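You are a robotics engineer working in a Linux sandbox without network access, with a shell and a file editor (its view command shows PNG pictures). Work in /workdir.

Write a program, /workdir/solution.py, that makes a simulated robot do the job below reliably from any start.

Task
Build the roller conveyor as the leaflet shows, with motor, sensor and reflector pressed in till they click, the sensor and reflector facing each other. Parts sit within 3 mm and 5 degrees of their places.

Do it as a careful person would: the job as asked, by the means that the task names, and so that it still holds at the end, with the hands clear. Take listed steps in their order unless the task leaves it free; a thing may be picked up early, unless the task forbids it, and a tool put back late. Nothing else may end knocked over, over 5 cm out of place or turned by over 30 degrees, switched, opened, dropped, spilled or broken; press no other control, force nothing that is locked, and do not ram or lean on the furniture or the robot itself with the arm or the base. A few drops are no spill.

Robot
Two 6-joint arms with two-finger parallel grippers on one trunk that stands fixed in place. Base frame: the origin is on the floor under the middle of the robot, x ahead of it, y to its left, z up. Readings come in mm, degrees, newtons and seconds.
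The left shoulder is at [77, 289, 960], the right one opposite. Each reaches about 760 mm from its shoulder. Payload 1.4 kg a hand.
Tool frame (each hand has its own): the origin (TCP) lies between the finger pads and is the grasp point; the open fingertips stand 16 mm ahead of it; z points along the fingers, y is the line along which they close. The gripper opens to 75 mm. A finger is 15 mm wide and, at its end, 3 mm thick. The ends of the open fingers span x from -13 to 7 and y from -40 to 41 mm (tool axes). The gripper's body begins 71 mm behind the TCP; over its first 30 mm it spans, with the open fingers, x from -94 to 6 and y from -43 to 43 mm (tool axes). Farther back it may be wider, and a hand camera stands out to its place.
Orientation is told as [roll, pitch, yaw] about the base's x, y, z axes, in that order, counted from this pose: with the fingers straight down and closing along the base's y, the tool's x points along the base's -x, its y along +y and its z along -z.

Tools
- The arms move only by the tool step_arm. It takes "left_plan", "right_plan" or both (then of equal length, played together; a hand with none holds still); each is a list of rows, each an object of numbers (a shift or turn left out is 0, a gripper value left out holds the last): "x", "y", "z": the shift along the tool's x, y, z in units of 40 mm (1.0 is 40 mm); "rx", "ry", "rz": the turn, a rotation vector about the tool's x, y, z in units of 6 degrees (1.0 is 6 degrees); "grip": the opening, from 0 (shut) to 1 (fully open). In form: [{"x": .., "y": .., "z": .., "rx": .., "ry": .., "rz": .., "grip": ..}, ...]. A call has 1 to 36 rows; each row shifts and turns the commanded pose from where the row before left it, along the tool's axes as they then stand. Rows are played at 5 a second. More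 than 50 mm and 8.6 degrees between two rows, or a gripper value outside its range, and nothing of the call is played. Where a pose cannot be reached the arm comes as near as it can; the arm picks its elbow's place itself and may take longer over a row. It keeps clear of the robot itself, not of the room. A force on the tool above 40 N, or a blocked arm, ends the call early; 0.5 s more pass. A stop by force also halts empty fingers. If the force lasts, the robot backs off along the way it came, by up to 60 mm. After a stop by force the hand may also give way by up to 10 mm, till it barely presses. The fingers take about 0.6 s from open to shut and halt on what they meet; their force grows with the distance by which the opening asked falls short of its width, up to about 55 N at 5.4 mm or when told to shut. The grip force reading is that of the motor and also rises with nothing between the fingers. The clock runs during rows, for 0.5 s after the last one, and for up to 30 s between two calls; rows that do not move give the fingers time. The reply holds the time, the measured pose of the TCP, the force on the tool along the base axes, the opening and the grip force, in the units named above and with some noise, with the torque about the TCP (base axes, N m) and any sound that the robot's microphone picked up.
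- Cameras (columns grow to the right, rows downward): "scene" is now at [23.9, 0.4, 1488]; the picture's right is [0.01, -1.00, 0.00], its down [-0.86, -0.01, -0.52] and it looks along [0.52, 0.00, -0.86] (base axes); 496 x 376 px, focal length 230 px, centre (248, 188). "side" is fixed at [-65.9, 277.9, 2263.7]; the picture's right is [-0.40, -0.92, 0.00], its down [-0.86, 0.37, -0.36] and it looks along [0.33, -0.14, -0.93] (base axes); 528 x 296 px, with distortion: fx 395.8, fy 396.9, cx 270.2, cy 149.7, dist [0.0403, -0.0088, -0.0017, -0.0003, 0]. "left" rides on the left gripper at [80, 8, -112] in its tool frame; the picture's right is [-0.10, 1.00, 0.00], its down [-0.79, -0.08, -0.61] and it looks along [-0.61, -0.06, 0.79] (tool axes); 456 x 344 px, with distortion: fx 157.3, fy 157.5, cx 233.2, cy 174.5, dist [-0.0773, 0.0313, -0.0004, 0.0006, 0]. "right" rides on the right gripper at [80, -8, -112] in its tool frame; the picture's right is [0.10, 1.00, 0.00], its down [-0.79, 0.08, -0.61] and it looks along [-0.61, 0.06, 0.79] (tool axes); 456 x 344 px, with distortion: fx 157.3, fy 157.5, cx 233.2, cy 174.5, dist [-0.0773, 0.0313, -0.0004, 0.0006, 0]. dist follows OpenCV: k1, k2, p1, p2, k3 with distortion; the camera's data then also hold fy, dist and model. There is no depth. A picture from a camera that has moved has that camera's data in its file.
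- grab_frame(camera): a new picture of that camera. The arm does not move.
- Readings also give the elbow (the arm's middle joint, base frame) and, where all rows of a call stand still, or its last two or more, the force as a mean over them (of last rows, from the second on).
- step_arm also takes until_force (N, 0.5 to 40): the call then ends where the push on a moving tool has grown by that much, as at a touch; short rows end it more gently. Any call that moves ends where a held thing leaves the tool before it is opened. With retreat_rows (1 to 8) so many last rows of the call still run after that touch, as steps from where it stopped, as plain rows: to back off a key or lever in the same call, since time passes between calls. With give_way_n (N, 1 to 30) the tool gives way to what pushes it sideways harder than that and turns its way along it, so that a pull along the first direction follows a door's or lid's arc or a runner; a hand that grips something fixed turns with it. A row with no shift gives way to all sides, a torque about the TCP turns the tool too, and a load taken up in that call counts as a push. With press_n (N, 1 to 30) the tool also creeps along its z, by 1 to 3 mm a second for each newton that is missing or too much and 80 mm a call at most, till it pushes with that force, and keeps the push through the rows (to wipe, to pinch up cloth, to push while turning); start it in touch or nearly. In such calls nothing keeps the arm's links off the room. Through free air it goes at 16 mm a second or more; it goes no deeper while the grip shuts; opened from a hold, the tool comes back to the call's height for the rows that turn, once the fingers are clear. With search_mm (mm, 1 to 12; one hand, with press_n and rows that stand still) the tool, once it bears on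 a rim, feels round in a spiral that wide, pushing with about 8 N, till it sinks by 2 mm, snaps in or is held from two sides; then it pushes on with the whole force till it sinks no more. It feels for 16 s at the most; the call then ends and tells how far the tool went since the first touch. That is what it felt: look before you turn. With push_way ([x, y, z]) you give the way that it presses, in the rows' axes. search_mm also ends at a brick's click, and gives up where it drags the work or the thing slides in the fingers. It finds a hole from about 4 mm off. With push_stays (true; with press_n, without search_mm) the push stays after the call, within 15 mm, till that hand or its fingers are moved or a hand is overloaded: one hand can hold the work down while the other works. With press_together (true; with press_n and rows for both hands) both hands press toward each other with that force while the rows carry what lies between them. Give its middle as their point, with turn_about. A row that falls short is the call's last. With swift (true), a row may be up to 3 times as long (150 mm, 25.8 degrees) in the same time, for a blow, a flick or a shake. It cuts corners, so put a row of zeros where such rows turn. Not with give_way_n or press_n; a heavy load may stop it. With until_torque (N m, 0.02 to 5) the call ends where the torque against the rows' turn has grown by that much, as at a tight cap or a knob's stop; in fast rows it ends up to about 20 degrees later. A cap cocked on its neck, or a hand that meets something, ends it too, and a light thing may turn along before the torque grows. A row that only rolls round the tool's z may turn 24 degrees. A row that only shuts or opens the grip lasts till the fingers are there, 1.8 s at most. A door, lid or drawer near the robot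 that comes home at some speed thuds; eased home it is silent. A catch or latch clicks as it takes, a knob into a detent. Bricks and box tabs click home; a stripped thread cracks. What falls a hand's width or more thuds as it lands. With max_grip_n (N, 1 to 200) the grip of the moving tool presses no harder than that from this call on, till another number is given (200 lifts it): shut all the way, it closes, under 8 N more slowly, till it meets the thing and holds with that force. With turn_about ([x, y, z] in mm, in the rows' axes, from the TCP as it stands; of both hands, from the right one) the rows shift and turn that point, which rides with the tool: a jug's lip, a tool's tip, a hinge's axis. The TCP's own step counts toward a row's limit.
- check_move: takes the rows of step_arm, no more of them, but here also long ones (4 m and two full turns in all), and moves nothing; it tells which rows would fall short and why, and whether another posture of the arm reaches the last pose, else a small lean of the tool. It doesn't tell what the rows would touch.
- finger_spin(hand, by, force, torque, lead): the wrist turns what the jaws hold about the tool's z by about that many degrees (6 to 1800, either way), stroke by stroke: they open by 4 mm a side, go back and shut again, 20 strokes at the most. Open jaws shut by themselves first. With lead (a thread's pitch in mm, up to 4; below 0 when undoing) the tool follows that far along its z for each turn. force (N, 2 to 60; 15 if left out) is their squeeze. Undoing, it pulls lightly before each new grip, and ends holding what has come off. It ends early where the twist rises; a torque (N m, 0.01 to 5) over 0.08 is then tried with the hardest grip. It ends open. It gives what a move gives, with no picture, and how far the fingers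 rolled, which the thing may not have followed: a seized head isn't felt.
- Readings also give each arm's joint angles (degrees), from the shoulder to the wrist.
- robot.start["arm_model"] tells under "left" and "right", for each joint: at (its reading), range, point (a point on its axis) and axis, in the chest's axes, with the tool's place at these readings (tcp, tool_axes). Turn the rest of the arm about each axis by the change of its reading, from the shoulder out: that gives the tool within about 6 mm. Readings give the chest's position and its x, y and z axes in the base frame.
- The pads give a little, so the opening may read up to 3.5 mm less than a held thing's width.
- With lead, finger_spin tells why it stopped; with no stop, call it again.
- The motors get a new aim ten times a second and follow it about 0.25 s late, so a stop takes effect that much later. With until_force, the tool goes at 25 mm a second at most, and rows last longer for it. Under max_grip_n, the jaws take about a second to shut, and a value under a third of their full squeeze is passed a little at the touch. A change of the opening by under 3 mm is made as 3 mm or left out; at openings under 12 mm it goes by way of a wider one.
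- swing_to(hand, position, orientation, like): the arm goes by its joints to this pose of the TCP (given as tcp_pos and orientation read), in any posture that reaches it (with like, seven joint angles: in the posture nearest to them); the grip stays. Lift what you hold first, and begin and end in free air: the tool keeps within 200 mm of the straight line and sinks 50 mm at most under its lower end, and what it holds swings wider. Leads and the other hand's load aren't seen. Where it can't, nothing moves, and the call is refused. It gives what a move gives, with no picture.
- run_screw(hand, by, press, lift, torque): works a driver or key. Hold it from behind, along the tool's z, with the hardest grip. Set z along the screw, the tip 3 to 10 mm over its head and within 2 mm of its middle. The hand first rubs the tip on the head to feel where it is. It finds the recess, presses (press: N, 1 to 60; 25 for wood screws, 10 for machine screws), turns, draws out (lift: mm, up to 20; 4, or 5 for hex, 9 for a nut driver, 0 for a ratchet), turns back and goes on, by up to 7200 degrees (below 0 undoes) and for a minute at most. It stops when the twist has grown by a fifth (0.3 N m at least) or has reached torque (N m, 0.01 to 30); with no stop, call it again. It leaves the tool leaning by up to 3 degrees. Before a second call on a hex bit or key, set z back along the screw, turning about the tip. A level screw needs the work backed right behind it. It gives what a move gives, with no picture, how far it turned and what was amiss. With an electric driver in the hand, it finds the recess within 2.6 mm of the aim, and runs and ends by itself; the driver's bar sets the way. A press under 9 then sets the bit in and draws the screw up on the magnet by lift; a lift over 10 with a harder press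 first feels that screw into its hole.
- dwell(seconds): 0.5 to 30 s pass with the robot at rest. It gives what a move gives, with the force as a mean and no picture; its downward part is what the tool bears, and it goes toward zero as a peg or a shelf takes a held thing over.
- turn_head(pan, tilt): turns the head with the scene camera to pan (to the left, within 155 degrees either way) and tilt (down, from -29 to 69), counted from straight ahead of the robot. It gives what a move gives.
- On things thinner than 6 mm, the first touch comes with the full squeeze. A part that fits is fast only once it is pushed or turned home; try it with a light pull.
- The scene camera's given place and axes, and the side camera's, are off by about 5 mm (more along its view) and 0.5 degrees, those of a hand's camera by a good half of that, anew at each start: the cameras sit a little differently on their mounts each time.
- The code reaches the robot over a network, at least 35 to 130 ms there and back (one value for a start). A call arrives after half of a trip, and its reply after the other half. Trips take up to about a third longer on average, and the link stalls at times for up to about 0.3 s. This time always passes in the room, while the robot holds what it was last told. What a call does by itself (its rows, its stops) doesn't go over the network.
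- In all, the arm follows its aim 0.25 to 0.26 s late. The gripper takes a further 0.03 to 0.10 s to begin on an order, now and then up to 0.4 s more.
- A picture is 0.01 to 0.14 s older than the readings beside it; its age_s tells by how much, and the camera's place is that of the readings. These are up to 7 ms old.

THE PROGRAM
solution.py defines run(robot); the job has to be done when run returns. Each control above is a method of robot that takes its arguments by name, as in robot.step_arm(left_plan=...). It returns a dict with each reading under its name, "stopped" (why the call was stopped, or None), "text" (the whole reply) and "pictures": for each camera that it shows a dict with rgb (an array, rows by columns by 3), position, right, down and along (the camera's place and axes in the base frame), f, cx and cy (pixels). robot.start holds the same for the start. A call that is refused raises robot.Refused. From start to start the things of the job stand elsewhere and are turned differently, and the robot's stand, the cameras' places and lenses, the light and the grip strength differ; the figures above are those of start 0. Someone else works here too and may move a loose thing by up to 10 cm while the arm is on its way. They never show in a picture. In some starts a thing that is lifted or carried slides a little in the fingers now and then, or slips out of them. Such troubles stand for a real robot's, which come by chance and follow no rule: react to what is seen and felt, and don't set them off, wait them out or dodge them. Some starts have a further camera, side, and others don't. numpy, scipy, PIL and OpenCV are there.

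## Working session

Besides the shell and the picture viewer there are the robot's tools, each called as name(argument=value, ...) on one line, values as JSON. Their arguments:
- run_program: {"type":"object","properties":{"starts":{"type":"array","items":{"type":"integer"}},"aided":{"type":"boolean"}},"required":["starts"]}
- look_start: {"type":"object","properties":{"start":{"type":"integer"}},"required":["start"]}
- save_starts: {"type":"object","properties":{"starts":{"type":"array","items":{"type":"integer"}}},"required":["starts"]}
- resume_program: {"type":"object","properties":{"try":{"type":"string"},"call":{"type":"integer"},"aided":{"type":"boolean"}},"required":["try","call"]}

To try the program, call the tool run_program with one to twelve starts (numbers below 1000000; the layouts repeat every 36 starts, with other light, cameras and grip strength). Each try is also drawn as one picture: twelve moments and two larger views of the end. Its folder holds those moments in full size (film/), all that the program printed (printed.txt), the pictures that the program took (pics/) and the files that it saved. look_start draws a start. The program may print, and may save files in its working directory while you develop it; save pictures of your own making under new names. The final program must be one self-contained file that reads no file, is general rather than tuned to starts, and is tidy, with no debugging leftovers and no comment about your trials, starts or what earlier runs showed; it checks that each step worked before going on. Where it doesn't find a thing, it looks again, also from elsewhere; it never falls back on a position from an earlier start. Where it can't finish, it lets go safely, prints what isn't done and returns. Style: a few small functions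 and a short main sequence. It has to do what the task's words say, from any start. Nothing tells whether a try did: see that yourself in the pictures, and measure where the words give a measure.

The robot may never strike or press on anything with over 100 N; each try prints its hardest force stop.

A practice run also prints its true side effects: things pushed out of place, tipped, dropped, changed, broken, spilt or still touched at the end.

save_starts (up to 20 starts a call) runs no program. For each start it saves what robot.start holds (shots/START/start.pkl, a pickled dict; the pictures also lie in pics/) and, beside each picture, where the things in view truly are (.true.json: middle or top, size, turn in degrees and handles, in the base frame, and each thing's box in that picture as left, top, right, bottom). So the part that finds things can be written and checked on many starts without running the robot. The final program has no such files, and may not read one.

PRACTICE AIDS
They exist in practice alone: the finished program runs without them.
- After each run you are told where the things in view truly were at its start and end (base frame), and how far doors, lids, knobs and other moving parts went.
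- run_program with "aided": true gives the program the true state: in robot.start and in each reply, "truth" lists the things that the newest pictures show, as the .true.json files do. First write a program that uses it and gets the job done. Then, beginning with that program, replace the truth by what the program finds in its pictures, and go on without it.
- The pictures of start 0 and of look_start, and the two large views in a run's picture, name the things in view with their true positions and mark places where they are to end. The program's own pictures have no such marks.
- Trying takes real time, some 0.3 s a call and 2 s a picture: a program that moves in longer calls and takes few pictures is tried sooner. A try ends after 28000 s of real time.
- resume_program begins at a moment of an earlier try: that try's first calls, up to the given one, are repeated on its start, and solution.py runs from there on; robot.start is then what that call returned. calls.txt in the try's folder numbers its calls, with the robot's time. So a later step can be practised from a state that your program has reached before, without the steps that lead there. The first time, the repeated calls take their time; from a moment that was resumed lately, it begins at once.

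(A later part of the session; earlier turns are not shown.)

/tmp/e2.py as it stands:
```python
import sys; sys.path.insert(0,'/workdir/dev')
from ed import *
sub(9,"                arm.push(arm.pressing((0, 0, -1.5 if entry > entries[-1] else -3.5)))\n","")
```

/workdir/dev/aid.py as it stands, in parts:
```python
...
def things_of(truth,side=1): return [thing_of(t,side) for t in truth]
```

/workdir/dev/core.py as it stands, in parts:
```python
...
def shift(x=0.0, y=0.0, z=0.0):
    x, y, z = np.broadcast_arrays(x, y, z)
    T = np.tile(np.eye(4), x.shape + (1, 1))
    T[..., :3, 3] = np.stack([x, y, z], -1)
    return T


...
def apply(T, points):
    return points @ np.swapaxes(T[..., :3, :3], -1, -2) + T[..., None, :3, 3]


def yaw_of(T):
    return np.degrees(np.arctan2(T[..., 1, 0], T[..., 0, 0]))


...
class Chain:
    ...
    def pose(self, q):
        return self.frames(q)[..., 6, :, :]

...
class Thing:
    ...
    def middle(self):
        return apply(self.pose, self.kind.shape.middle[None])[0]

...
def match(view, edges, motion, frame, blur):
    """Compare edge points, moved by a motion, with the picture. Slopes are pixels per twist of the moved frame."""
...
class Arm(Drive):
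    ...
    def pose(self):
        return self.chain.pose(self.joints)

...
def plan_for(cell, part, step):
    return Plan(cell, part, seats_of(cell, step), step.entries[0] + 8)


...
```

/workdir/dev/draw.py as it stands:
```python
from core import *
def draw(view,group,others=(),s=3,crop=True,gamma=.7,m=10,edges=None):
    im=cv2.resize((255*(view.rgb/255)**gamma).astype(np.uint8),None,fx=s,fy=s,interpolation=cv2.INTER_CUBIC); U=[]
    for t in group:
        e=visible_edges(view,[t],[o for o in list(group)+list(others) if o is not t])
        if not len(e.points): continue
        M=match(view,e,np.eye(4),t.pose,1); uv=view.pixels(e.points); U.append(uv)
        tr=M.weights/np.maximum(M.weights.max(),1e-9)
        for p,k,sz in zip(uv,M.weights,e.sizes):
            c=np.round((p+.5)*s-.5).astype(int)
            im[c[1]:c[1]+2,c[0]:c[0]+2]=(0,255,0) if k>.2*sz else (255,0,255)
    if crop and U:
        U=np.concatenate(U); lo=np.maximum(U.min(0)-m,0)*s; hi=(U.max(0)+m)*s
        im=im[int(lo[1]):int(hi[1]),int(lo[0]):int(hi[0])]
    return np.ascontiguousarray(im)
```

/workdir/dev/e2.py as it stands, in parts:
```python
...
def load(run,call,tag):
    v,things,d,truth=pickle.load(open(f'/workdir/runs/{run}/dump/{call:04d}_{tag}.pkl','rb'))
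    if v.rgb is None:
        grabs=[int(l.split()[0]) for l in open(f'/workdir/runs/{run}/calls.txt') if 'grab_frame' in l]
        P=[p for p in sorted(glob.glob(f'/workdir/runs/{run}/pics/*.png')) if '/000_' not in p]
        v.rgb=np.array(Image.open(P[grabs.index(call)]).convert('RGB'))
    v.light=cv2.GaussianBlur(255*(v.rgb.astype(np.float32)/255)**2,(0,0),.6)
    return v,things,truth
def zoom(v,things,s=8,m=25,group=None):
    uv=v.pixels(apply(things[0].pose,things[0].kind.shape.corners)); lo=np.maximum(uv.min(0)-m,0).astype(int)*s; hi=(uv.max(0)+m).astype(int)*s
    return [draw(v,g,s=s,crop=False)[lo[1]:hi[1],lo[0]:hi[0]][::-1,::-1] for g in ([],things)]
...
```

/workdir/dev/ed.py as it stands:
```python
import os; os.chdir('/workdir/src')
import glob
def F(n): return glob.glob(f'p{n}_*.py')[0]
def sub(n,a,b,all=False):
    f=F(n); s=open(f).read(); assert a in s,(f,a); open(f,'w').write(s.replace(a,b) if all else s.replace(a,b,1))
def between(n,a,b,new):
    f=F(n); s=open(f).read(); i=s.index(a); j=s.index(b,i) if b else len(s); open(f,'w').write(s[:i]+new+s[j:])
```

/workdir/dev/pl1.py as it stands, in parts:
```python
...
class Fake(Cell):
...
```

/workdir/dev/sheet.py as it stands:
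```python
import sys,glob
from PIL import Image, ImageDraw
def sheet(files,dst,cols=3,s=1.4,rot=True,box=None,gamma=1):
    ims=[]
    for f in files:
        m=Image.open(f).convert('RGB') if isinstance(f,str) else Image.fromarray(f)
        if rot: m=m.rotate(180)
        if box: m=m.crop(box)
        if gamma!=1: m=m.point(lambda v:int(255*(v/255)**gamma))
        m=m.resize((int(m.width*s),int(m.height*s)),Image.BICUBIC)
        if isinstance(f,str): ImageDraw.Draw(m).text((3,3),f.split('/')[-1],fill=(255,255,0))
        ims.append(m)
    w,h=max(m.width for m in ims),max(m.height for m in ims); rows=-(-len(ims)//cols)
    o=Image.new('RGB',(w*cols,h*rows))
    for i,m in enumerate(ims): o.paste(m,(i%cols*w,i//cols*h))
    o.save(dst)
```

```bash
cd /workdir/runs; for d in 029*; do awk -v d=$d '$3=="STEP"{s=$5" "$6} $3=="refresh"{r[n++%4]=$0} /something has been moved|is not where it was/{print d, s, $1, $4,$5,$6; for(i=0;i<4;i++) if (r[(n+i)%4] ~ "^"$1" ") print "      ", r[(n+i)%4]}' $d/notes.txt | cut -c1-150; done
```

```text
029_start1 steel roller 583 something has been
       583 1094s refresh steel roller 1.00 0.81 5.32 off [-3.3 -0.8 1.0]
       583 1094s refresh reflector 0.70 0.13 5.98 off [-0.1 2.6 -0.5]
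       583 1094s refresh steel roller 0.99 0.81 4.99 off [-3.7 -0.5 0.5]
029_start1 steel roller 754 something has been
       754 1354s refresh steel roller 0.81 0.40 6.92 off [233.6 -12.8 7.8]
       754 1354s refresh stand 0.89 1.15 1.36 off [-1.3 3.1 1.1]
       754 1354s refresh sensor 0.94 0.84 0.97 off [-0.7 2.6 -1.7]
       754 1354s refresh reflector 0.95 0.91 0.92 off [-0.3 0.9 -0.9]
029_start1 steel roller 786 the steel roller
029_start1 steel roller 798 something has been
       798 1463s refresh steel roller 1.00 0.01 12.27 off [165.6 -126.7 -44.4]
029_start1 steel roller 824 something has been
       824 1525s refresh steel roller 0.81 0.37 2.99 off [234.0 -15.8 8.2]
       824 1525s refresh stand 0.86 1.12 1.65 off [-0.8 0.1 1.0]
       824 1525s refresh sensor 0.94 0.82 2.63 off [-0.1 -0.3 -1.8]
       824 1525s refresh reflector 0.95 0.90 3.40 off [-0.1 -1.8 -1.0]
029_start20 steel roller 460 something has been
       460 832s refresh steel roller 0.96 0.38 4.64 off [-3.0 6.0 -1.1]
       460 832s refresh cradle 0.80 0.99 1.80 off [-7.0 -1.7 -0.6]
       460 832s refresh end stop 0.75 0.95 4.71 off [-6.1 -2.8 -1.3]
029_start21 guide rail 565 the guide rail
       565 1016s refresh guide rail 1.00 0.75 55.05 off [-4.4 -15.2 0.5]
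       565 1016s refresh guide rail 0.88 1.24 2.95 off [-5.2 6.1 1.2]
029_start22 steel roller 410 something has been
       410 724s refresh steel roller 1.00 -0.33 1.16 off [82.2 427.3 -44.9]
029_start27 side frame 197 the side frame
       197 422s refresh side frame 0.91 0.54 2.54 off [31.2 0.6 0.6]
       197 422s refresh guide rail 0.78 1.19 1.53 off [8.4 -1.6 -0.1]
       197 422s refresh guide rail 0.71 1.09 1.82 off [8.4 -1.1 0.1]
       197 422s refresh side frame 0.80 0.78 2.14 off [8.7 -0.8 1.9]
029_start27 steel roller 541 the steel roller
       541 961s refresh steel roller 1.00 0.65 63.99 off [6.9 -8.1 -3.7]
       541 961s refresh end stop 1.00 1.13 0.43 off [7.9 -8.3 0.1]
029_start4 steel roller 618 something has been
       618 1000s refresh steel roller 0.89 0.36 6.36 off [9.1 -23.2 -0.6]
       618 1000s refresh cradle 0.80 0.89 3.63 off [2.6 -22.6 2.3]
       618 1000s refresh reflector 0.95 0.82 5.16 off [5.6 -0.8 1.9]
029_start4 end stop 762 something has been
       762 1238s refresh end stop 1.00 0.99 6.57 off [4.7 -2.6 1.2]
       762 1238s refresh sensor 0.85 -0.02 4.33 off [12.9 -5.2 2.4]
       762 1238s refresh reflector 1.00 0.99 2.28 off [6.1 -0.3 0.7]
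029_start7 steel roller 548 something has been
       548 978s refresh steel roller 1.00 -0.03 4.28 off [29.5 60.3 -0.1]
029_start9 steel roller 367 the steel roller
```

```bash
cd /workdir/runs; for d in 02[3-9]*; do awk -v d=$d '$3=="STEP"{s=$5" "$6} /left the tool/{print d, s, $1,$2, $6,$7,$8,$9,$10,$11}' $d/notes.txt 2>/dev/null | cut -c1-150; done; grep -v -E "nudge|view " 029_start1/notes.txt | awk '$1>=740 && $1<=850' | cut -c1-130 | grep -v -E "twins|close|find"
```

```text
023_start0 steel roller 293 599s in row 8 (right hand): the
024_start10 motor  111 286s in row 6 (left hand): the
024_start14 motor  64 151s in row 7 (right hand): the
026_start15 motor  227 433s in row 9 (right hand): the
028_start14 steel roller 296 582s in row 7 (right hand): the
029_start14 steel roller 466 790s in row 7 (right hand): the
029_start19 side frame 227 447s in row 7 (left hand): the
029_start19 drive roller 296 561s thud stopped in row 25 (left
740 1331s bed [-2.0 -0.7 2.3 -0.4 -0.9 -0.4] true [40.0 2.6 45.7] err [0.7 -0.6 1.6]
743 1333s bed [-1.8 -0.7 2.3 -0.4 -1.0 -0.4] true [40.2 1.6 45.7] err [0.5 0.1 1.7]
746 1336s bed [-1.7 -0.7 2.3 -0.4 -1.0 -0.4] true [40.2 1.6 45.7] err [0.5 0.1 1.7]
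747 1336s bed [-1.7 -0.7 2.3 -0.4 -1.0 -0.4] true [40.2 1.6 45.7] err [0.5 0.0 1.7]
747 1336s load 0.57 0 [-0.0 0.1 0.0 0.0 -0.4 0.1] 20.80
747 1336s both [-1.7 -0.9 2.1 -0.4 -1.4 -0.5] true [40.2 1.6 45.7] err [0.6 0.0 1.6]
747 1336s seated 2.37 3.36 2.27 3.61
751 1341s check True 0.66 0 [1.6 1.0 -1.9 0.2 0.4 -0.1] true [40.2 1.6 44.7] err [-0.7 -0.0 -1.6]
751 1341s STEP 7 steel roller
754 1354s refresh steel roller 0.81 0.40 6.92 off [233.6 -12.8 7.8]
754 1354s refresh stand 0.89 1.15 1.36 off [-1.3 3.1 1.1]
754 1354s refresh sensor 0.94 0.84 0.97 off [-0.7 2.6 -1.7]
754 1354s refresh reflector 0.95 0.91 0.92 off [-0.3 0.9 -0.9]
754 1354s TROUBLE something has been moved
758 1362s follow 0.97 0.68 off [1.2 2.4 0.3]
763 1371s spot [420.1 -216.0 759.1] None True
763 1371s refresh stand 0.78 1.12 1.81 off [-1.6 1.5 1.2]
763 1371s refresh end stop 1.00 1.11 2.77 off [0.9 1.1 0.2]
763 1371s refresh sensor 0.94 0.85 1.24 off [-0.6 3.2 -1.6]
763 1371s refresh reflector 0.94 0.93 1.58 off [-0.6 1.5 -0.5]
766 1376s spot [550.6 -65.1 751.0] None True
771 1391s spot [700.0 330.0 755.0] None True
776 1405s spot [551.1 -54.7 750.6] steel roller True
776 1405s refresh steel roller 1.00 0.45 4.28 off [160.5 -157.6 -45.7]
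779 1412s refresh steel roller 1.00 0.53 18.45 off [157.6 -139.8 -44.5]
779 1412s take steel roller 31.06 right 15 36.00
781 1428s refresh steel roller 1.00 0.52 14.85 off [156.1 -125.4 -45.8]
786 1434s TROUBLE the steel roller is not where it was
794 1450s follow 0.97 0.68 off [1.2 2.4 0.3]
798 1463s refresh steel roller 1.00 0.01 12.27 off [165.6 -126.7 -44.4]
798 1463s TROUBLE something has been moved
804 1477s follow 0.96 0.64 off [1.3 2.4 0.3]
809 1486s spot [420.0 -215.7 759.1] None True
809 1486s refresh stand 0.78 1.14 0.22 off [-1.6 1.3 1.3]
809 1486s refresh end stop 1.00 1.11 0.34 off [1.0 0.9 -0.1]
809 1486s refresh sensor 0.94 0.83 0.29 off [-0.6 3.1 -1.6]
809 1486s refresh reflector 0.94 0.93 0.69 off [-0.9 1.3 -0.2]
814 1499s spot [700.0 330.0 755.0] None True
819 1511s spot [205.0 -480.0 755.0] None True
822 1517s spot [417.5 -224.1 758.7] steel roller True
822 1517s refresh steel roller 0.81 0.45 9.75 off [232.3 -17.7 7.4]
822 1517s refresh sensor 0.87 0.83 1.91 off [-0.2 2.1 -1.3]
822 1517s refresh reflector 0.90 0.96 1.35 off [-0.8 0.6 0.4]
824 1525s refresh steel roller 0.81 0.37 2.99 off [234.0 -15.8 8.2]
824 1525s refresh stand 0.86 1.12 1.65 off [-0.8 0.1 1.0]
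824 1525s refresh sensor 0.94 0.82 2.63 off [-0.1 -0.3 -1.8]
824 1525s refresh reflector 0.95 0.90 3.40 off [-0.1 -1.8 -1.0]
824 1525s TROUBLE something has been moved
828 1534s follow 0.97 0.66 off [1.3 2.4 0.3]
833 1542s spot [475.0 -285.0 755.0] None True
833 1542s refresh stand 0.94 0.97 1.89 off [-2.3 0.1 1.1]
833 1542s refresh end stop 1.00 1.06 1.67 off [-0.4 0.3 0.2]
833 1542s refresh sensor 0.82 0.83 3.89 off [-2.6 2.4 -0.7]
833 1542s refresh reflector 0.94 0.71 5.21 off [-1.1 0.8 -0.3]
838 1556s spot [700.0 330.0 755.0] None True
843 1567s spot [205.0 -480.0 755.0] None True
846 1575s spot [205.0 -270.0 755.0] None True
846 1575s refresh cradle 1.00 1.29 2.31 off [-2.1 3.0 0.6]
846 1575s refresh reflector 0.74 0.72 4.49 off [1.4 3.7 -0.0]
849 1580s spot [185.6 -173.5 749.4] steel roller True
849 1580s refresh steel roller 1.00 0.93 3.12 off [-3.5 4.2 0.1]
849 1580s refresh cradle 0.91 1.25 1.68 off [-3.3 3.6 0.2]
```

```bash
cd /workdir/dev; cat > rs2.py <<'EOF'
import glob,re,sys,numpy as np,collections
D=collections.defaultdict(list)
for d in sum((glob.glob(f'/workdir/runs/{a}*') for a in sys.argv[1:]),[]):
    for l in open(d+'/notes.txt'):
        m=re.match(r'(\d+) \S+ refresh (\D+) ([\d.]+) ([-\d.]+) ([\d.]+) off \[(.*)\]',l)
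        if m:
            off=np.linalg.norm([float(v) for v in m[6].split()])
            D[m[2],off<28].append((float(m[4]),d.split('/')[-1].replace('_start','s')+':'+m[1],float(m[3]),round(off)))
for k in sorted(D):
    v=sorted(D[k]); s=np.array([x[0] for x in v])
    print(k,len(s),np.percentile(s,[0,2,10,50,90,100]).round(2), [x for x in (v[:3] if k[1] else v[-3:])])
EOF
python rs2.py 028 029 | cut -c1-220
```

```text
('cradle', np.True_) 151 [0.66 0.79 0.9  1.08 1.24 1.36] [(0.66, '028s17:359', 0.84, 2), (0.66, '029s19:425', 0.8, 4), (0.78, '029s19:95', 0.82, 4)]
('drive roller', np.False_) 1 [-0.12 -0.12 -0.12 -0.12 -0.12 -0.12] [(-0.12, '029s19:304', 1.0, 121)]
('drive roller', np.True_) 96 [0.68 0.72 0.99 1.21 1.34 1.38] [(0.68, '029s19:86', 0.87, 6), (0.7, '029s19:95', 1.0, 5), (0.72, '028s8:67', 0.72, 14)]
('end stop', np.True_) 170 [0.65 0.78 0.89 1.02 1.13 1.24] [(0.65, '028s8:738', 1.0, 9), (0.76, '028s4:404', 0.88, 2), (0.77, '028s31:496', 0.7, 5)]
('guide rail', np.False_) 1 [0.27 0.27 0.27 0.27 0.27 0.27] [(0.27, '029s9:96', 0.49, 583)]
('guide rail', np.True_) 231 [0.65 0.94 1.09 1.25 1.37 1.43] [(0.65, '029s21:575', 0.73, 19), (0.75, '029s21:565', 1.0, 16), (0.9, '028s14:495', 0.78, 2)]
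('motor', np.True_) 166 [0.71 0.77 0.84 1.   1.12 1.21] [(0.71, '029s20:95', 1.0, 6), (0.75, '029s13:77', 1.0, 3), (0.76, '029s14:146', 1.0, 4)]
('reflector', np.True_) 235 [0.13 0.45 0.64 0.86 0.98 1.05] [(0.13, '029s1:583', 0.7, 3), (0.38, '028s9:73', 0.88, 5), (0.41, '029s9:114', 0.86, 4)]
('sensor', np.True_) 191 [-0.02  0.59  0.67  0.83  0.96  1.08] [(-0.02, '029s4:762', 0.85, 14), (0.17, '028s8:703', 0.82, 8), (0.49, '028s17:71', 0.95, 4)]
('side frame', np.False_) 1 [0.54 0.54 0.54 0.54 0.54 0.54] [(0.54, '029s27:197', 0.91, 31)]
('side frame', np.True_) 212 [0.27 0.44 0.57 0.79 0.95 1.05] [(0.27, '028s11:171', 0.96, 7), (0.42, '028s11:180', 0.88, 7), (0.42, '028s11:52', 1.0, 6)]
('stand', np.True_) 163 [0.81 0.86 0.95 1.12 1.21 1.27] [(0.81, '029s1:84', 0.47, 3), (0.84, '029s19:573', 0.75, 4), (0.84, '029s19:663', 0.75, 3)]
('steel roller', np.False_) 21 [-0.33 -0.21  0.01  0.42  0.52  0.54] [(0.52, '029s1:781', 1.0, 205), (0.53, '029s1:779', 1.0, 215), (0.54, '029s22:70', 0.97, 669)]
('steel roller', np.True_) 555 [0.27 0.46 0.59 0.78 0.94 1.09] [(0.27, '029s19:471', 1.0, 9), (0.36, '029s4:618', 0.89, 25), (0.38, '028s17:359', 0.95, 5)]
```

```bash
cd /workdir/dev; cat > ce1.py <<'EOF'
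import glob,re,sys,numpy as np
rows=[]
for d in sorted(sum((glob.glob(f'/workdir/runs/{a}*') for a in sys.argv[1:]),[])):
    bed=both=None; nw=False
    for l in open(d+'/notes.txt'):
        p=l.split()
        if p[2]=='STEP': name=p[-1]; n=int(p[3])
        if p[2]=='watch': nw=p[3]=='inf'
        m=re.search(r'true \[(.*?)\] err \[(.*?)\]',l)
        if not m: continue
        t,e=[np.array(x.split(),float) for x in m.groups()]
        if p[2]=='bed': bed=(t,e)
        if p[2]=='both': both=(t,e); last=bed
        if p[2]=='check' and name in('roller','stop'):
            rows.append((name,d[-12:]+':'+p[0],nw,t[1],e[1],both[0][1],both[1][1],last[1][1]))
for name in('roller','stop'):
    R=[r for r in rows if r[0]==name]; A=np.array([r[3:] for r in R])
    print(name,len(R),'rms: final y, check err, held y, both err, bed err',np.sqrt((A**2).mean(0)).round(2),'max',np.abs(A).max(0), 'release shift',np.sqrt(((A[:,0]-A[:,2])**2).mean()).round(2))
    for r in sorted(R,key=lambda r:-abs(r[3]))[:7]: print('  ',r[1:3],np.array(r[3:]))
EOF
python ce1.py 028 029; grep -h END ../runs/029*/notes.txt | cut -c1-420 | head -4
```

```text
roller 97 rms: final y, check err, held y, both err, bed err [1.27 1.17 1.15 1.3  0.83] max [2.7 2.9 2.7 4.  2.4] release shift 0.59
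   ('/028_start31:534', False) [ 2.7 -2.3  2.7 -0.1 -1.3]
   ('/029_start18:442', False) [-2.7  1.  -2.7  3.1  0.7]
   ('/029_start14:396', False) [-2.4  1.9 -2.4  1.1  1.5]
   ('/029_start21:509', False) [ 2.4 -0.9  1.2 -3.4 -0.4]
   ('/028_start16:315', False) [ 2.2 -2.2  2.2 -1.7 -1.1]
   ('/028_start31:492', False) [ 2.2 -2.   2.2 -2.  -1.5]
   ('s/029_start1:955', True) [ 2.2 -1.5  2.2 -1.9 -1.9]
stop 15 rms: final y, check err, held y, both err, bed err [1.14 0.9  1.16 1.   0.9 ] max [2.9 1.7 2.9 2.3 2.1] release shift 0.06
   ('s/029_start1:1078', False) [ 2.9 -1.6  2.9 -1.9 -2.1]
   ('/029_start18:615', False) [-1.9  0.9 -1.9  1.1  1.1]
   ('/028_start14:657', False) [-1.3  0.2 -1.3 -0.8  0. ]
   ('/028_start16:725', False) [-1.3  1.7 -1.3  1.3  0.9]
   ('/028_start17:685', False) [ 1.  -1.2  1.2 -0.8 -1. ]
   ('/029_start27:951', False) [ 0.9 -0.3  0.9 -0.6 -0.5]
   ('/029_start21:696', False) [ 0.8 -0.   0.8 -0.3 -0.8]
1170 2210s END motor -0.9,-0.7,-0.3 y-180 t0 |  frame -0.0,0.1,-0.1 y1 t0 |  frame 0.0,-0.1,-0.1 y-0 t0 | roller -0.6,-1.2,-0.3 y0 t15 | roller -0.2,-1.6,-0.3 y0 t15 | roller -0.9,-1.1,-0.3 y0 t15 | roller -0.4,-1.5,-0.3 y0 t15 | roller 0.6,1.2,-0.3 y-0 t75 | e rail -0.5,0.4,-0.4 y1 t0 | e rail -0.5,-0.5,-0.4 y1 t0 | d stop 0.6,2.9,-0.6 y0 t0 | sensor 0.5,0.8,-0.3 y-0 t0 | lector -0.9,0.3,-0.3 y0 t0
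851 1379s END motor -0.3,-1.3,-0.3 y-179 t0 |  frame 0.0,-0.5,-0.1 y1 t0 |  frame 1.0,-0.5,-0.1 y0 t0 | roller -0.1,0.2,-0.3 y0 t15 | roller 0.1,-2.4,-0.3 y1 t15 | roller 0.1,-2.0,-0.3 y0 t45 | roller 0.0,0.4,-0.3 y0 t15 | roller 0.0,0.8,-0.3 y0 t45 | e rail -0.6,0.0,-0.4 y1 t0 | e rail 0.6,-1.0,-0.4 y1 t0 | d stop 0.1,-0.3,-0.6 y0 t0 | sensor 0.1,0.3,-0.3 y0 t0 | lector -1.0,-0.6,-0.3 y1 t0
690 1198s END motor 0.1,-0.1,-0.3 y-180 t0 |  frame 1.0,0.5,-0.1 y-0 t0 |  frame -0.0,-0.5,-0.1 y0 t0 | roller -0.0,0.4,-0.3 y0 t15 | roller -0.0,-1.3,-0.3 y0 t15 | roller 0.0,0.0,-0.3 y0 t15 | roller -0.0,-1.7,-0.3 y0 t15 | roller 1.0,-1.4,-0.3 y0 t15 | e rail 0.8,-0.0,-0.4 y0 t0 | e rail 0.2,-1.0,-0.4 y0 t0 | d stop 1.0,-1.9,-0.6 y0 t0 | sensor -0.5,0.3,-0.3 y0 t0 | lector 0.5,-0.7,-0.3 y-1 t0
902 1532s END motor -0.2,-0.8,-0.3 y-180 t0 |  frame 1.0,-0.1,-0.1 y0 t0 |  frame 0.1,-0.8,-0.1 y0 t0 | roller 0.5,0.7,-0.3 y0 t15 | roller -0.3,0.8,-0.3 y0 t15 | roller 0.0,0.0,-0.3 y0 t15 | roller 0.2,0.2,-0.3 y0 t15 | roller -0.5,-0.7,-0.3 y0 t15 | e rail 1.3,-0.6,-0.4 y0 t0 | e rail -0.1,-1.3,-0.4 y0 t0 | d stop 0.6,0.1,-0.6 y0 t0 | sensor -0.7,0.6,-0.3 y0 t0 | lector 0.1,-0.3,-0.3 y0 t0
```

```bash
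cd /workdir/dev; cat aid.py; cat e2.py; cat e3.py; python - <<'EOF'
from harness import *
v,th,d,truth=pickle.load(open('/workdir/runs/029_start1/dump/0751_check.pkl','rb'))
for t in truth:
    if 'roller' in t['name'] or 'bed' in t['name']: print(t)
EOF
```

```text
from core import *
KINDS={'conveyor bed':BED,'drive roller':DRIVE_ROLLER,'steel roller':ROLLER,'end stop':STOP,'gear motor':MOTOR,'guide rail':RAIL,'light sensor':SENSOR,'reflector':REFLECTOR,'post stand':STAND,'roller cradle':CRADLE,'side frame':FRAME}
def thing_of(t,side=1):
    k=KINDS.get(t['name'],LEAFLET); c=t['centre']; z=t['foot_top_z'][0]; y=t['yaw']
    if k in(ROLLER,DRIVE_ROLLER): T=flat(*c,y+90)
    elif k is FRAME: T=flat(c[0],c[1],c[2]-34.85,y+180)@shift(y=-11.5)
    elif k is MOTOR:
        T=flat(*c,y-90)@turn('x',side*t['tilt'])@shift(-8.5,0,-17)
    elif k in(STOP,SENSOR,REFLECTOR): T=flat(c[0],c[1],z,y+(90 if k is SENSOR else -90))
    elif k is BED: T=flat(c[0],c[1],z+11.3,y)
    elif k is LEAFLET: T=flat(c[0],c[1],740,y+90)@shift(-96)
    else: T=flat(c[0],c[1],z,y)
    return Thing(k,T)
def things_of(truth,side=1): return [thing_of(t,side) for t in truth]
from harness import *
from PIL import Image
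import glob
def load(run,call,tag):
    v,things,d,truth=pickle.load(open(f'/workdir/runs/{run}/dump/{call:04d}_{tag}.pkl','rb'))
    if v.rgb is None:
        grabs=[int(l.split()[0]) for l in open(f'/workdir/runs/{run}/calls.txt') if 'grab_frame' in l]
        P=[p for p in sorted(glob.glob(f'/workdir/runs/{run}/pics/*.png')) if '/000_' not in p]
        v.rgb=np.array(Image.open(P[grabs.index(call)]).convert('RGB'))
    v.light=cv2.GaussianBlur(255*(v.rgb.astype(np.float32)/255)**2,(0,0),.6)
    return v,things,truth
def zoom(v,things,s=8,m=25,group=None):
    uv=v.pixels(apply(things[0].pose,things[0].kind.shape.corners)); lo=np.maximum(uv.min(0)-m,0).astype(int)*s; hi=(uv.max(0)+m).astype(int)*s
    return [draw(v,g,s=s,crop=False)[lo[1]:hi[1],lo[0]:hi[0]][::-1,::-1] for g in ([],things)]
if __name__=='__main__':
    from sheet import sheet
    ims=[]
    for r,c in (('017_start14',118),('017_start24',67)):
        v,t,_=load(r,c,'bed'); ims+=zoom(v,t,s=7,m=18)
    sheet([np.ascontiguousarray(i) for i in ims],'/workdir/view/a.png',2,1,False)
import sys
from e2 import *
from sheet import sheet
ims=[]
for a in sys.argv[2:]:
    r,c,g=a.split(':'); v,t,_=load(r.replace('s','_start'),int(c),g); z=zoom(v,t[:1],s=3,m=22)[1]; k=min(380/z.shape[0],380/z.shape[1]); ims.append(cv2.resize(np.ascontiguousarray(z),None,fx=k,fy=k,interpolation=cv2.INTER_AREA))
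sheet(ims,'/workdir/view/a.png',int(sys.argv[1]),1,False)
{'name': 'conveyor bed', 'centre': [348.0, 99.0, 752.0], 'size': [280.0, 210.0, 24.0], 'yaw': 172.0, 'tilt': 0, 'foot_top_z': [740.0, 764.0]}
{'name': 'drive roller', 'centre': [428.0, 88.0, 796.0], 'size': [22.0, 104.0, 22.0], 'yaw': -8.0, 'tilt': 15, 'foot_top_z': [782.0, 809.0]}
{'name': 'steel roller', 'centre': [348.0, 97.0, 796.0], 'size': [22.0, 104.0, 22.0], 'yaw': -8.0, 'tilt': 15, 'foot_top_z': [782.0, 809.0]}
{'name': 'steel roller', 'centre': [387.0, 93.0, 796.0], 'size': [22.0, 104.0, 22.0], 'yaw': -8.0, 'tilt': 15, 'foot_top_z': [782.0, 809.0]}
{'name': 'steel roller', 'centre': [191.0, -189.0, 751.0], 'size': [22.0, 104.0, 22.0], 'yaw': 16.0, 'tilt': 0, 'foot_top_z': [740.0, 762.0]}
{'name': 'steel roller', 'centre': [308.0, 103.0, 796.0], 'size': [22.0, 104.0, 22.0], 'yaw': -8.0, 'tilt': 15, 'foot_top_z': [782.0, 809.0]}
```

```bash
cd /workdir/dev; cat > ce2.py <<'EOF'
import sys
from e2 import *
from sheet import sheet
ims=[]
for a in sys.argv[1:]:
    r,c,g=a.split(':'); v,t,_=load(r.replace('s','_start'),int(c),g)
    for z in zoom(v,t[:1],s=5,m=14):
        k=min(440/z.shape[0],680/z.shape[1]); ims.append(cv2.resize(np.ascontiguousarray(z),None,fx=k,fy=k,interpolation=cv2.INTER_AREA))
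sheet(ims,'/workdir/view/a.png',2,1,False)
EOF
python ce2.py 029s18:442:check 029s14:396:check
```

```text
(no output)
```

View /workdir/view/a.png

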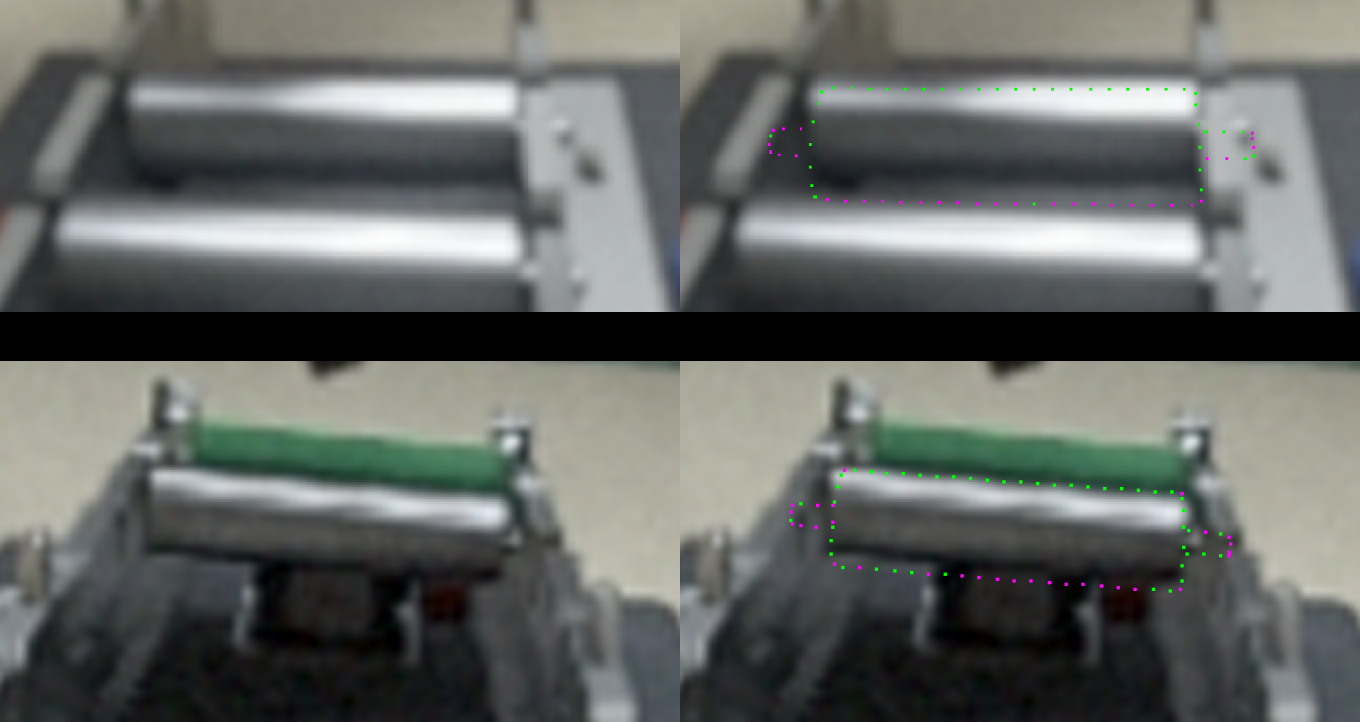

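```bash
cd /workdir/dev; cat > ce3.py <<'EOF'
from e2 import *
import re,sys
rows=[]
for f in sorted(glob.glob('/workdir/runs/02[89]*/dump/*_check.pkl')):
    run=f.split('/')[3]; call=int(f.split('/')[-1][:4])
    v,th,truth=load(run,call,'check'); part=th[0]
    if part.kind not in(ROLLER,DRIVE_ROLLER,STOP): continue
    bed=next(t for t in th if t.kind is BED); T=things_of(truth); tb=[t for t in T if t.kind is BED]; tp=[t for t in T if t.kind is part.kind]
    if not(tb and tp): continue
    tp=min(tp,key=lambda t:norm(t.middle-part.middle)); ty=apply(inv(tb[0].pose),tp.middle[None])[0][1]
    others=[t for t in th[1:] if t is not part]; seat=bed.pose@part.seat; y=lambda:apply(inv(bed.pose),part.middle[None])[0][1]
    r=[ty,y()]
    seat=bed.pose@shift(y=-part.seat[1,3])@part.seat
    for starts,lee,bl in(((0,),(6,1,.5,.1,.3,.5),FINE),((0,),(6,1,.5,.1,.3,.5),COARSE[2:]+FINE),((-2.5,0,2.5),(6,1,.5,.1,.3,.5),FINE[1:]+FINE[-2:]),((0,),(6,2,2,.1,1,1),COARSE[4:]+FINE)):
        o=[]
        for s in starts:
            part.pose=seat@shift(s); fd=fit([v],[part],part.pose,lee,bl,others); part.pose=fd.motion@part.pose; o.append((fd.quality,y()))
        r.append(max(o)[1])
    across=abs((inv(seat)@v.pose)[0,3])/norm((inv(seat)@v.pose)[:3,3])
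    rows.append([part.kind is STOP,across]+r)
A=np.array(rows,float)
for s in(0,1):
    B=A[A[:,0]==s]; print(len(B),'true rms',B[:,2].std().round(2),'err rms',np.sqrt(((B[:,3:]-B[:,2:3])**2).mean(0)).round(2),'slope',[np.polyfit(B[:,2],B[:,i],1)[0].round(2) for i in range(3,8)])
    B=B[B[:,1]<.3]; print('   across',len(B),np.sqrt(((B[:,3:]-B[:,2:3])**2).mean(0)).round(2))
EOF
python ce3.py
```

```text
97 true rms 1.26 err rms [1.17 1.12 1.18 1.54 1.24] slope [np.float64(0.25), np.float64(0.48), np.float64(0.5), np.float64(0.66), np.float64(0.43)]
   across 56 [1.16 0.76 0.77 0.8  0.95]
15 true rms 1.12 err rms [0.89 0.9  0.9  0.89 1.02] slope [np.float64(0.43), np.float64(0.78), np.float64(0.78), np.float64(0.82), np.float64(0.73)]
   across 9 [0.62 0.78 0.78 0.77 0.8 ]
```

```bash
cd /workdir/dev; cat pl1.py; cat lay.py | head -20; cat E; grep -h " take " ../runs/029*/notes.txt | awk '{k=$4; if($5!~/^[0-9i]/){k=$4$5;c=$6}else c=$5; a[k]=a[k]" "int(c)} END{for(k in a) print k,a[k]}'
```

```text
import sys,pickle,time
from aid import *
from lay import truth
class Fake(Cell):
    def __init__(s,n):
        d=pickle.load(open(f'../shots/{n}/start.pkl','rb')); s.arms=[Arm(type('R',(),{'start':d})(),h) for h in('left','right')]
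        th=things_of(truth(n),1-2*(n%2)); s.things=th; bed=s.bed
        v=View(d['pictures']['scene']); balance(v,table_colour([v])); s.rim=table_rim(v)
        if not any(t.kind is LEAFLET for t in th): th.append(Thing(LEAFLET,shift(max(bed.pose[0,3]+180,600),bed.pose[1,3],740)))
        x=min(s.rim[:,0].min(),262); s.rim=np.repeat(np.array([(x,-450,0),(900,-450,0),(900,650,0),(x,650,0)],float),20,0)
        th.append(Thing(MOUNT,shift(0,0,820)))
if __name__=='__main__':
  for s in map(int,sys.argv[1:]):
    cell=Fake(s); out=[]; t0=time.time(); bed=cell.bed
    for step in STEPS:
        kind=step.kind; txt=''
        C=[t for t in cell.things if t.kind is kind and not t.fitted]
        if not C: out.append('-'); continue
        seated=plan_for(cell,C[0],step).seated
        part=min(C,key=lambda p:best_take(cell.arms,p,np.minimum(seated,REGRASP+3),cell.besides(p)).cost) if len(C)>1 else C[0]
        for i in range(4):
            plan=plan_for(cell,part,step); k=plan.take()
            if k.tool is None: txt+='INF'; break
            dg=gap(k.tool,part.pose@kind.grips[k.grasp])[1]
            ai=cell.arms.index(k.arm); txt+='LR'[ai]+(f'{k.cost:.0f}')+(f'^{dg:.0f}' if dg>1 else '')+(f'e{-k.arm.chain.solve(k.tool)[2]:.0f}' if k.arm.chain.solve(k.tool)[2]<-52 else '')
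            c=plan.seated[ai,k.grasp]
            if c<REGRASP: break
            P,on,_=plan.detours(); c2=on+effort(k.arm,P@kind.grips[k.grasp],opened(kind.widths[k.grasp],4),plan.things)
            if c<c2.min(): break
            part.pose=rested(kind,P[c2.argmin()],[])
        part.pose=plan.seats[0]; part.fitted=True; part.seat=inv(bed.pose)@part.pose; out.append(txt)
    print(s,np.round(bed.pose[:2,3]),round(yaw_of(bed.pose)),round(cell.rim[:,0].min()),' '.join(out),f'{time.time()-t0:.0f}s',flush=True)
import json,glob,os,pickle
def truth(s):
    T={}
    for c in ['scene','side','left','right']:
        f=f'/workdir/shots/{s}/pics/000_{c}.true.json'
        if os.path.exists(f):
            for t in json.load(open(f))['things']:
                T[(t['name'],tuple(t['centre']))]=t
    return [T[k] for k in sorted(T)]
if __name__=='__main__':
    import numpy as np
    from collections import defaultdict
    R=defaultdict(list)
    for s in range(40):
        T=truth(s); d=pickle.load(open(f'/workdir/shots/{s}/start.pkl','rb'))
        b=[t for t in T if t['name']=='conveyor bed'][0]
        m=[t for t in T if t['name']=='gear motor'][0]
        print(s,len(T),list(d['pictures']),'bed',b['centre'],b['yaw'],'motor',m['centre'],m['yaw'],m['tilt'],m['size'],'head',d['head pan, tilt'], d['pictures']['scene']['f'],d['pictures']['left']['f'],d['pictures']['left']['rgb'].shape,d['pictures']['scene']['rgb'].shape,d['chest position'])
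        for t in T: R[t['name']].append(t['centre']+[t['tilt']])
    for k,v in R.items():
#!/bin/sh
cd /workdir/dev; (echo "from ed import *"; cat) > /tmp/edit_now.py; PYTHONPATH=/workdir/dev python /tmp/edit_now.py && python build.py
reflector  1 10 3 3 2 4 3 9 1 9 2 3
motor  17 2 0 16 16 16 16 16 16 16 16 16 16 16 16 27 11 0 12 0 37 1 12 1 21 10 0 12 0 29 10 0 11 11 0 21 10 0
endstop  0 0 0 0 2 0 2 2 0 0 0 0 0 0 0
sideframe  0 6 0 8 5 0 2 0 2 1 0 0 0 4 0 0 1 1 2 1 5 0 10 0 0 2
sensor  5 2 0 0 3 0 2 4 0
driveroller  3 0 0 4 11 1 4 3 8 7 0 1 4
steelroller  0 0 0 31 19 21 1 1 1 0 0 6 0 1 3 10 0 2 1 0 3 1 1 3 3 0 0 4 6 0 1 0 1 3 0 4 7 9 8 1 2 12 1 9 0 8 0 4 4
guiderail  1 3 8 1 2 1 2 1 0 0 0 2 2 2 1 2 3 1 0 0 15
```

```bash
cd /workdir/dev; cat > pl2.py <<'EOF'
from pl1 import *
for s in range(36):
    cell=Fake(s); bed=cell.bed; out=[]
    cell.things=[t for t in cell.things if t.kind in(BED,LEAFLET,MOUNT)]
    for step in STEPS:
        part=Thing(step.kind,np.eye(4)); plan=plan_for(cell,part,step); out.append((plan.seated+step.kind.costs).min())
        part.pose=plan.seats[0]; part.fitted=True; part.seat=inv(bed.pose)@part.pose; cell.things.append(part)
    if max(out)>1.5: print(s,bed.pose[:2,3],round(yaw_of(bed.pose)),' '.join(f'{c:.0f}' for c in out))
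EOF
time python pl2.py
```

```text
4 [512. 184.] -95 0 1 0 0 0 0 0 0 2 0 0 0 1
7 [468. 194.] -2 0 0 0 0 0 0 0 0 0 0 13 1 0
12 [489.  67.] -85 0 1 0 0 0 0 0 0 1 0 0 0 2
14 [515.  98.] -92 0 1 0 0 0 0 0 0 2 0 1 0 2
15 [494. -32.] 98 0 0 2 0 0 0 0 0 0 2 0 2 0
23 [512.  57.] -95 0 2 0 0 0 0 0 0 2 0 0 0 3
25 [457.  45.] -12 0 0 0 0 0 0 0 0 0 0 2 0 0
27 [520. 163.] -91 0 1 0 0 0 0 0 0 2 0 0 0 2
28 [490.  15.] 177 2 0 0 2 0 0 0 0 1 0 0 0 0
real	1m6.872s
user	1m6.434s
sys	0m0.500s
```

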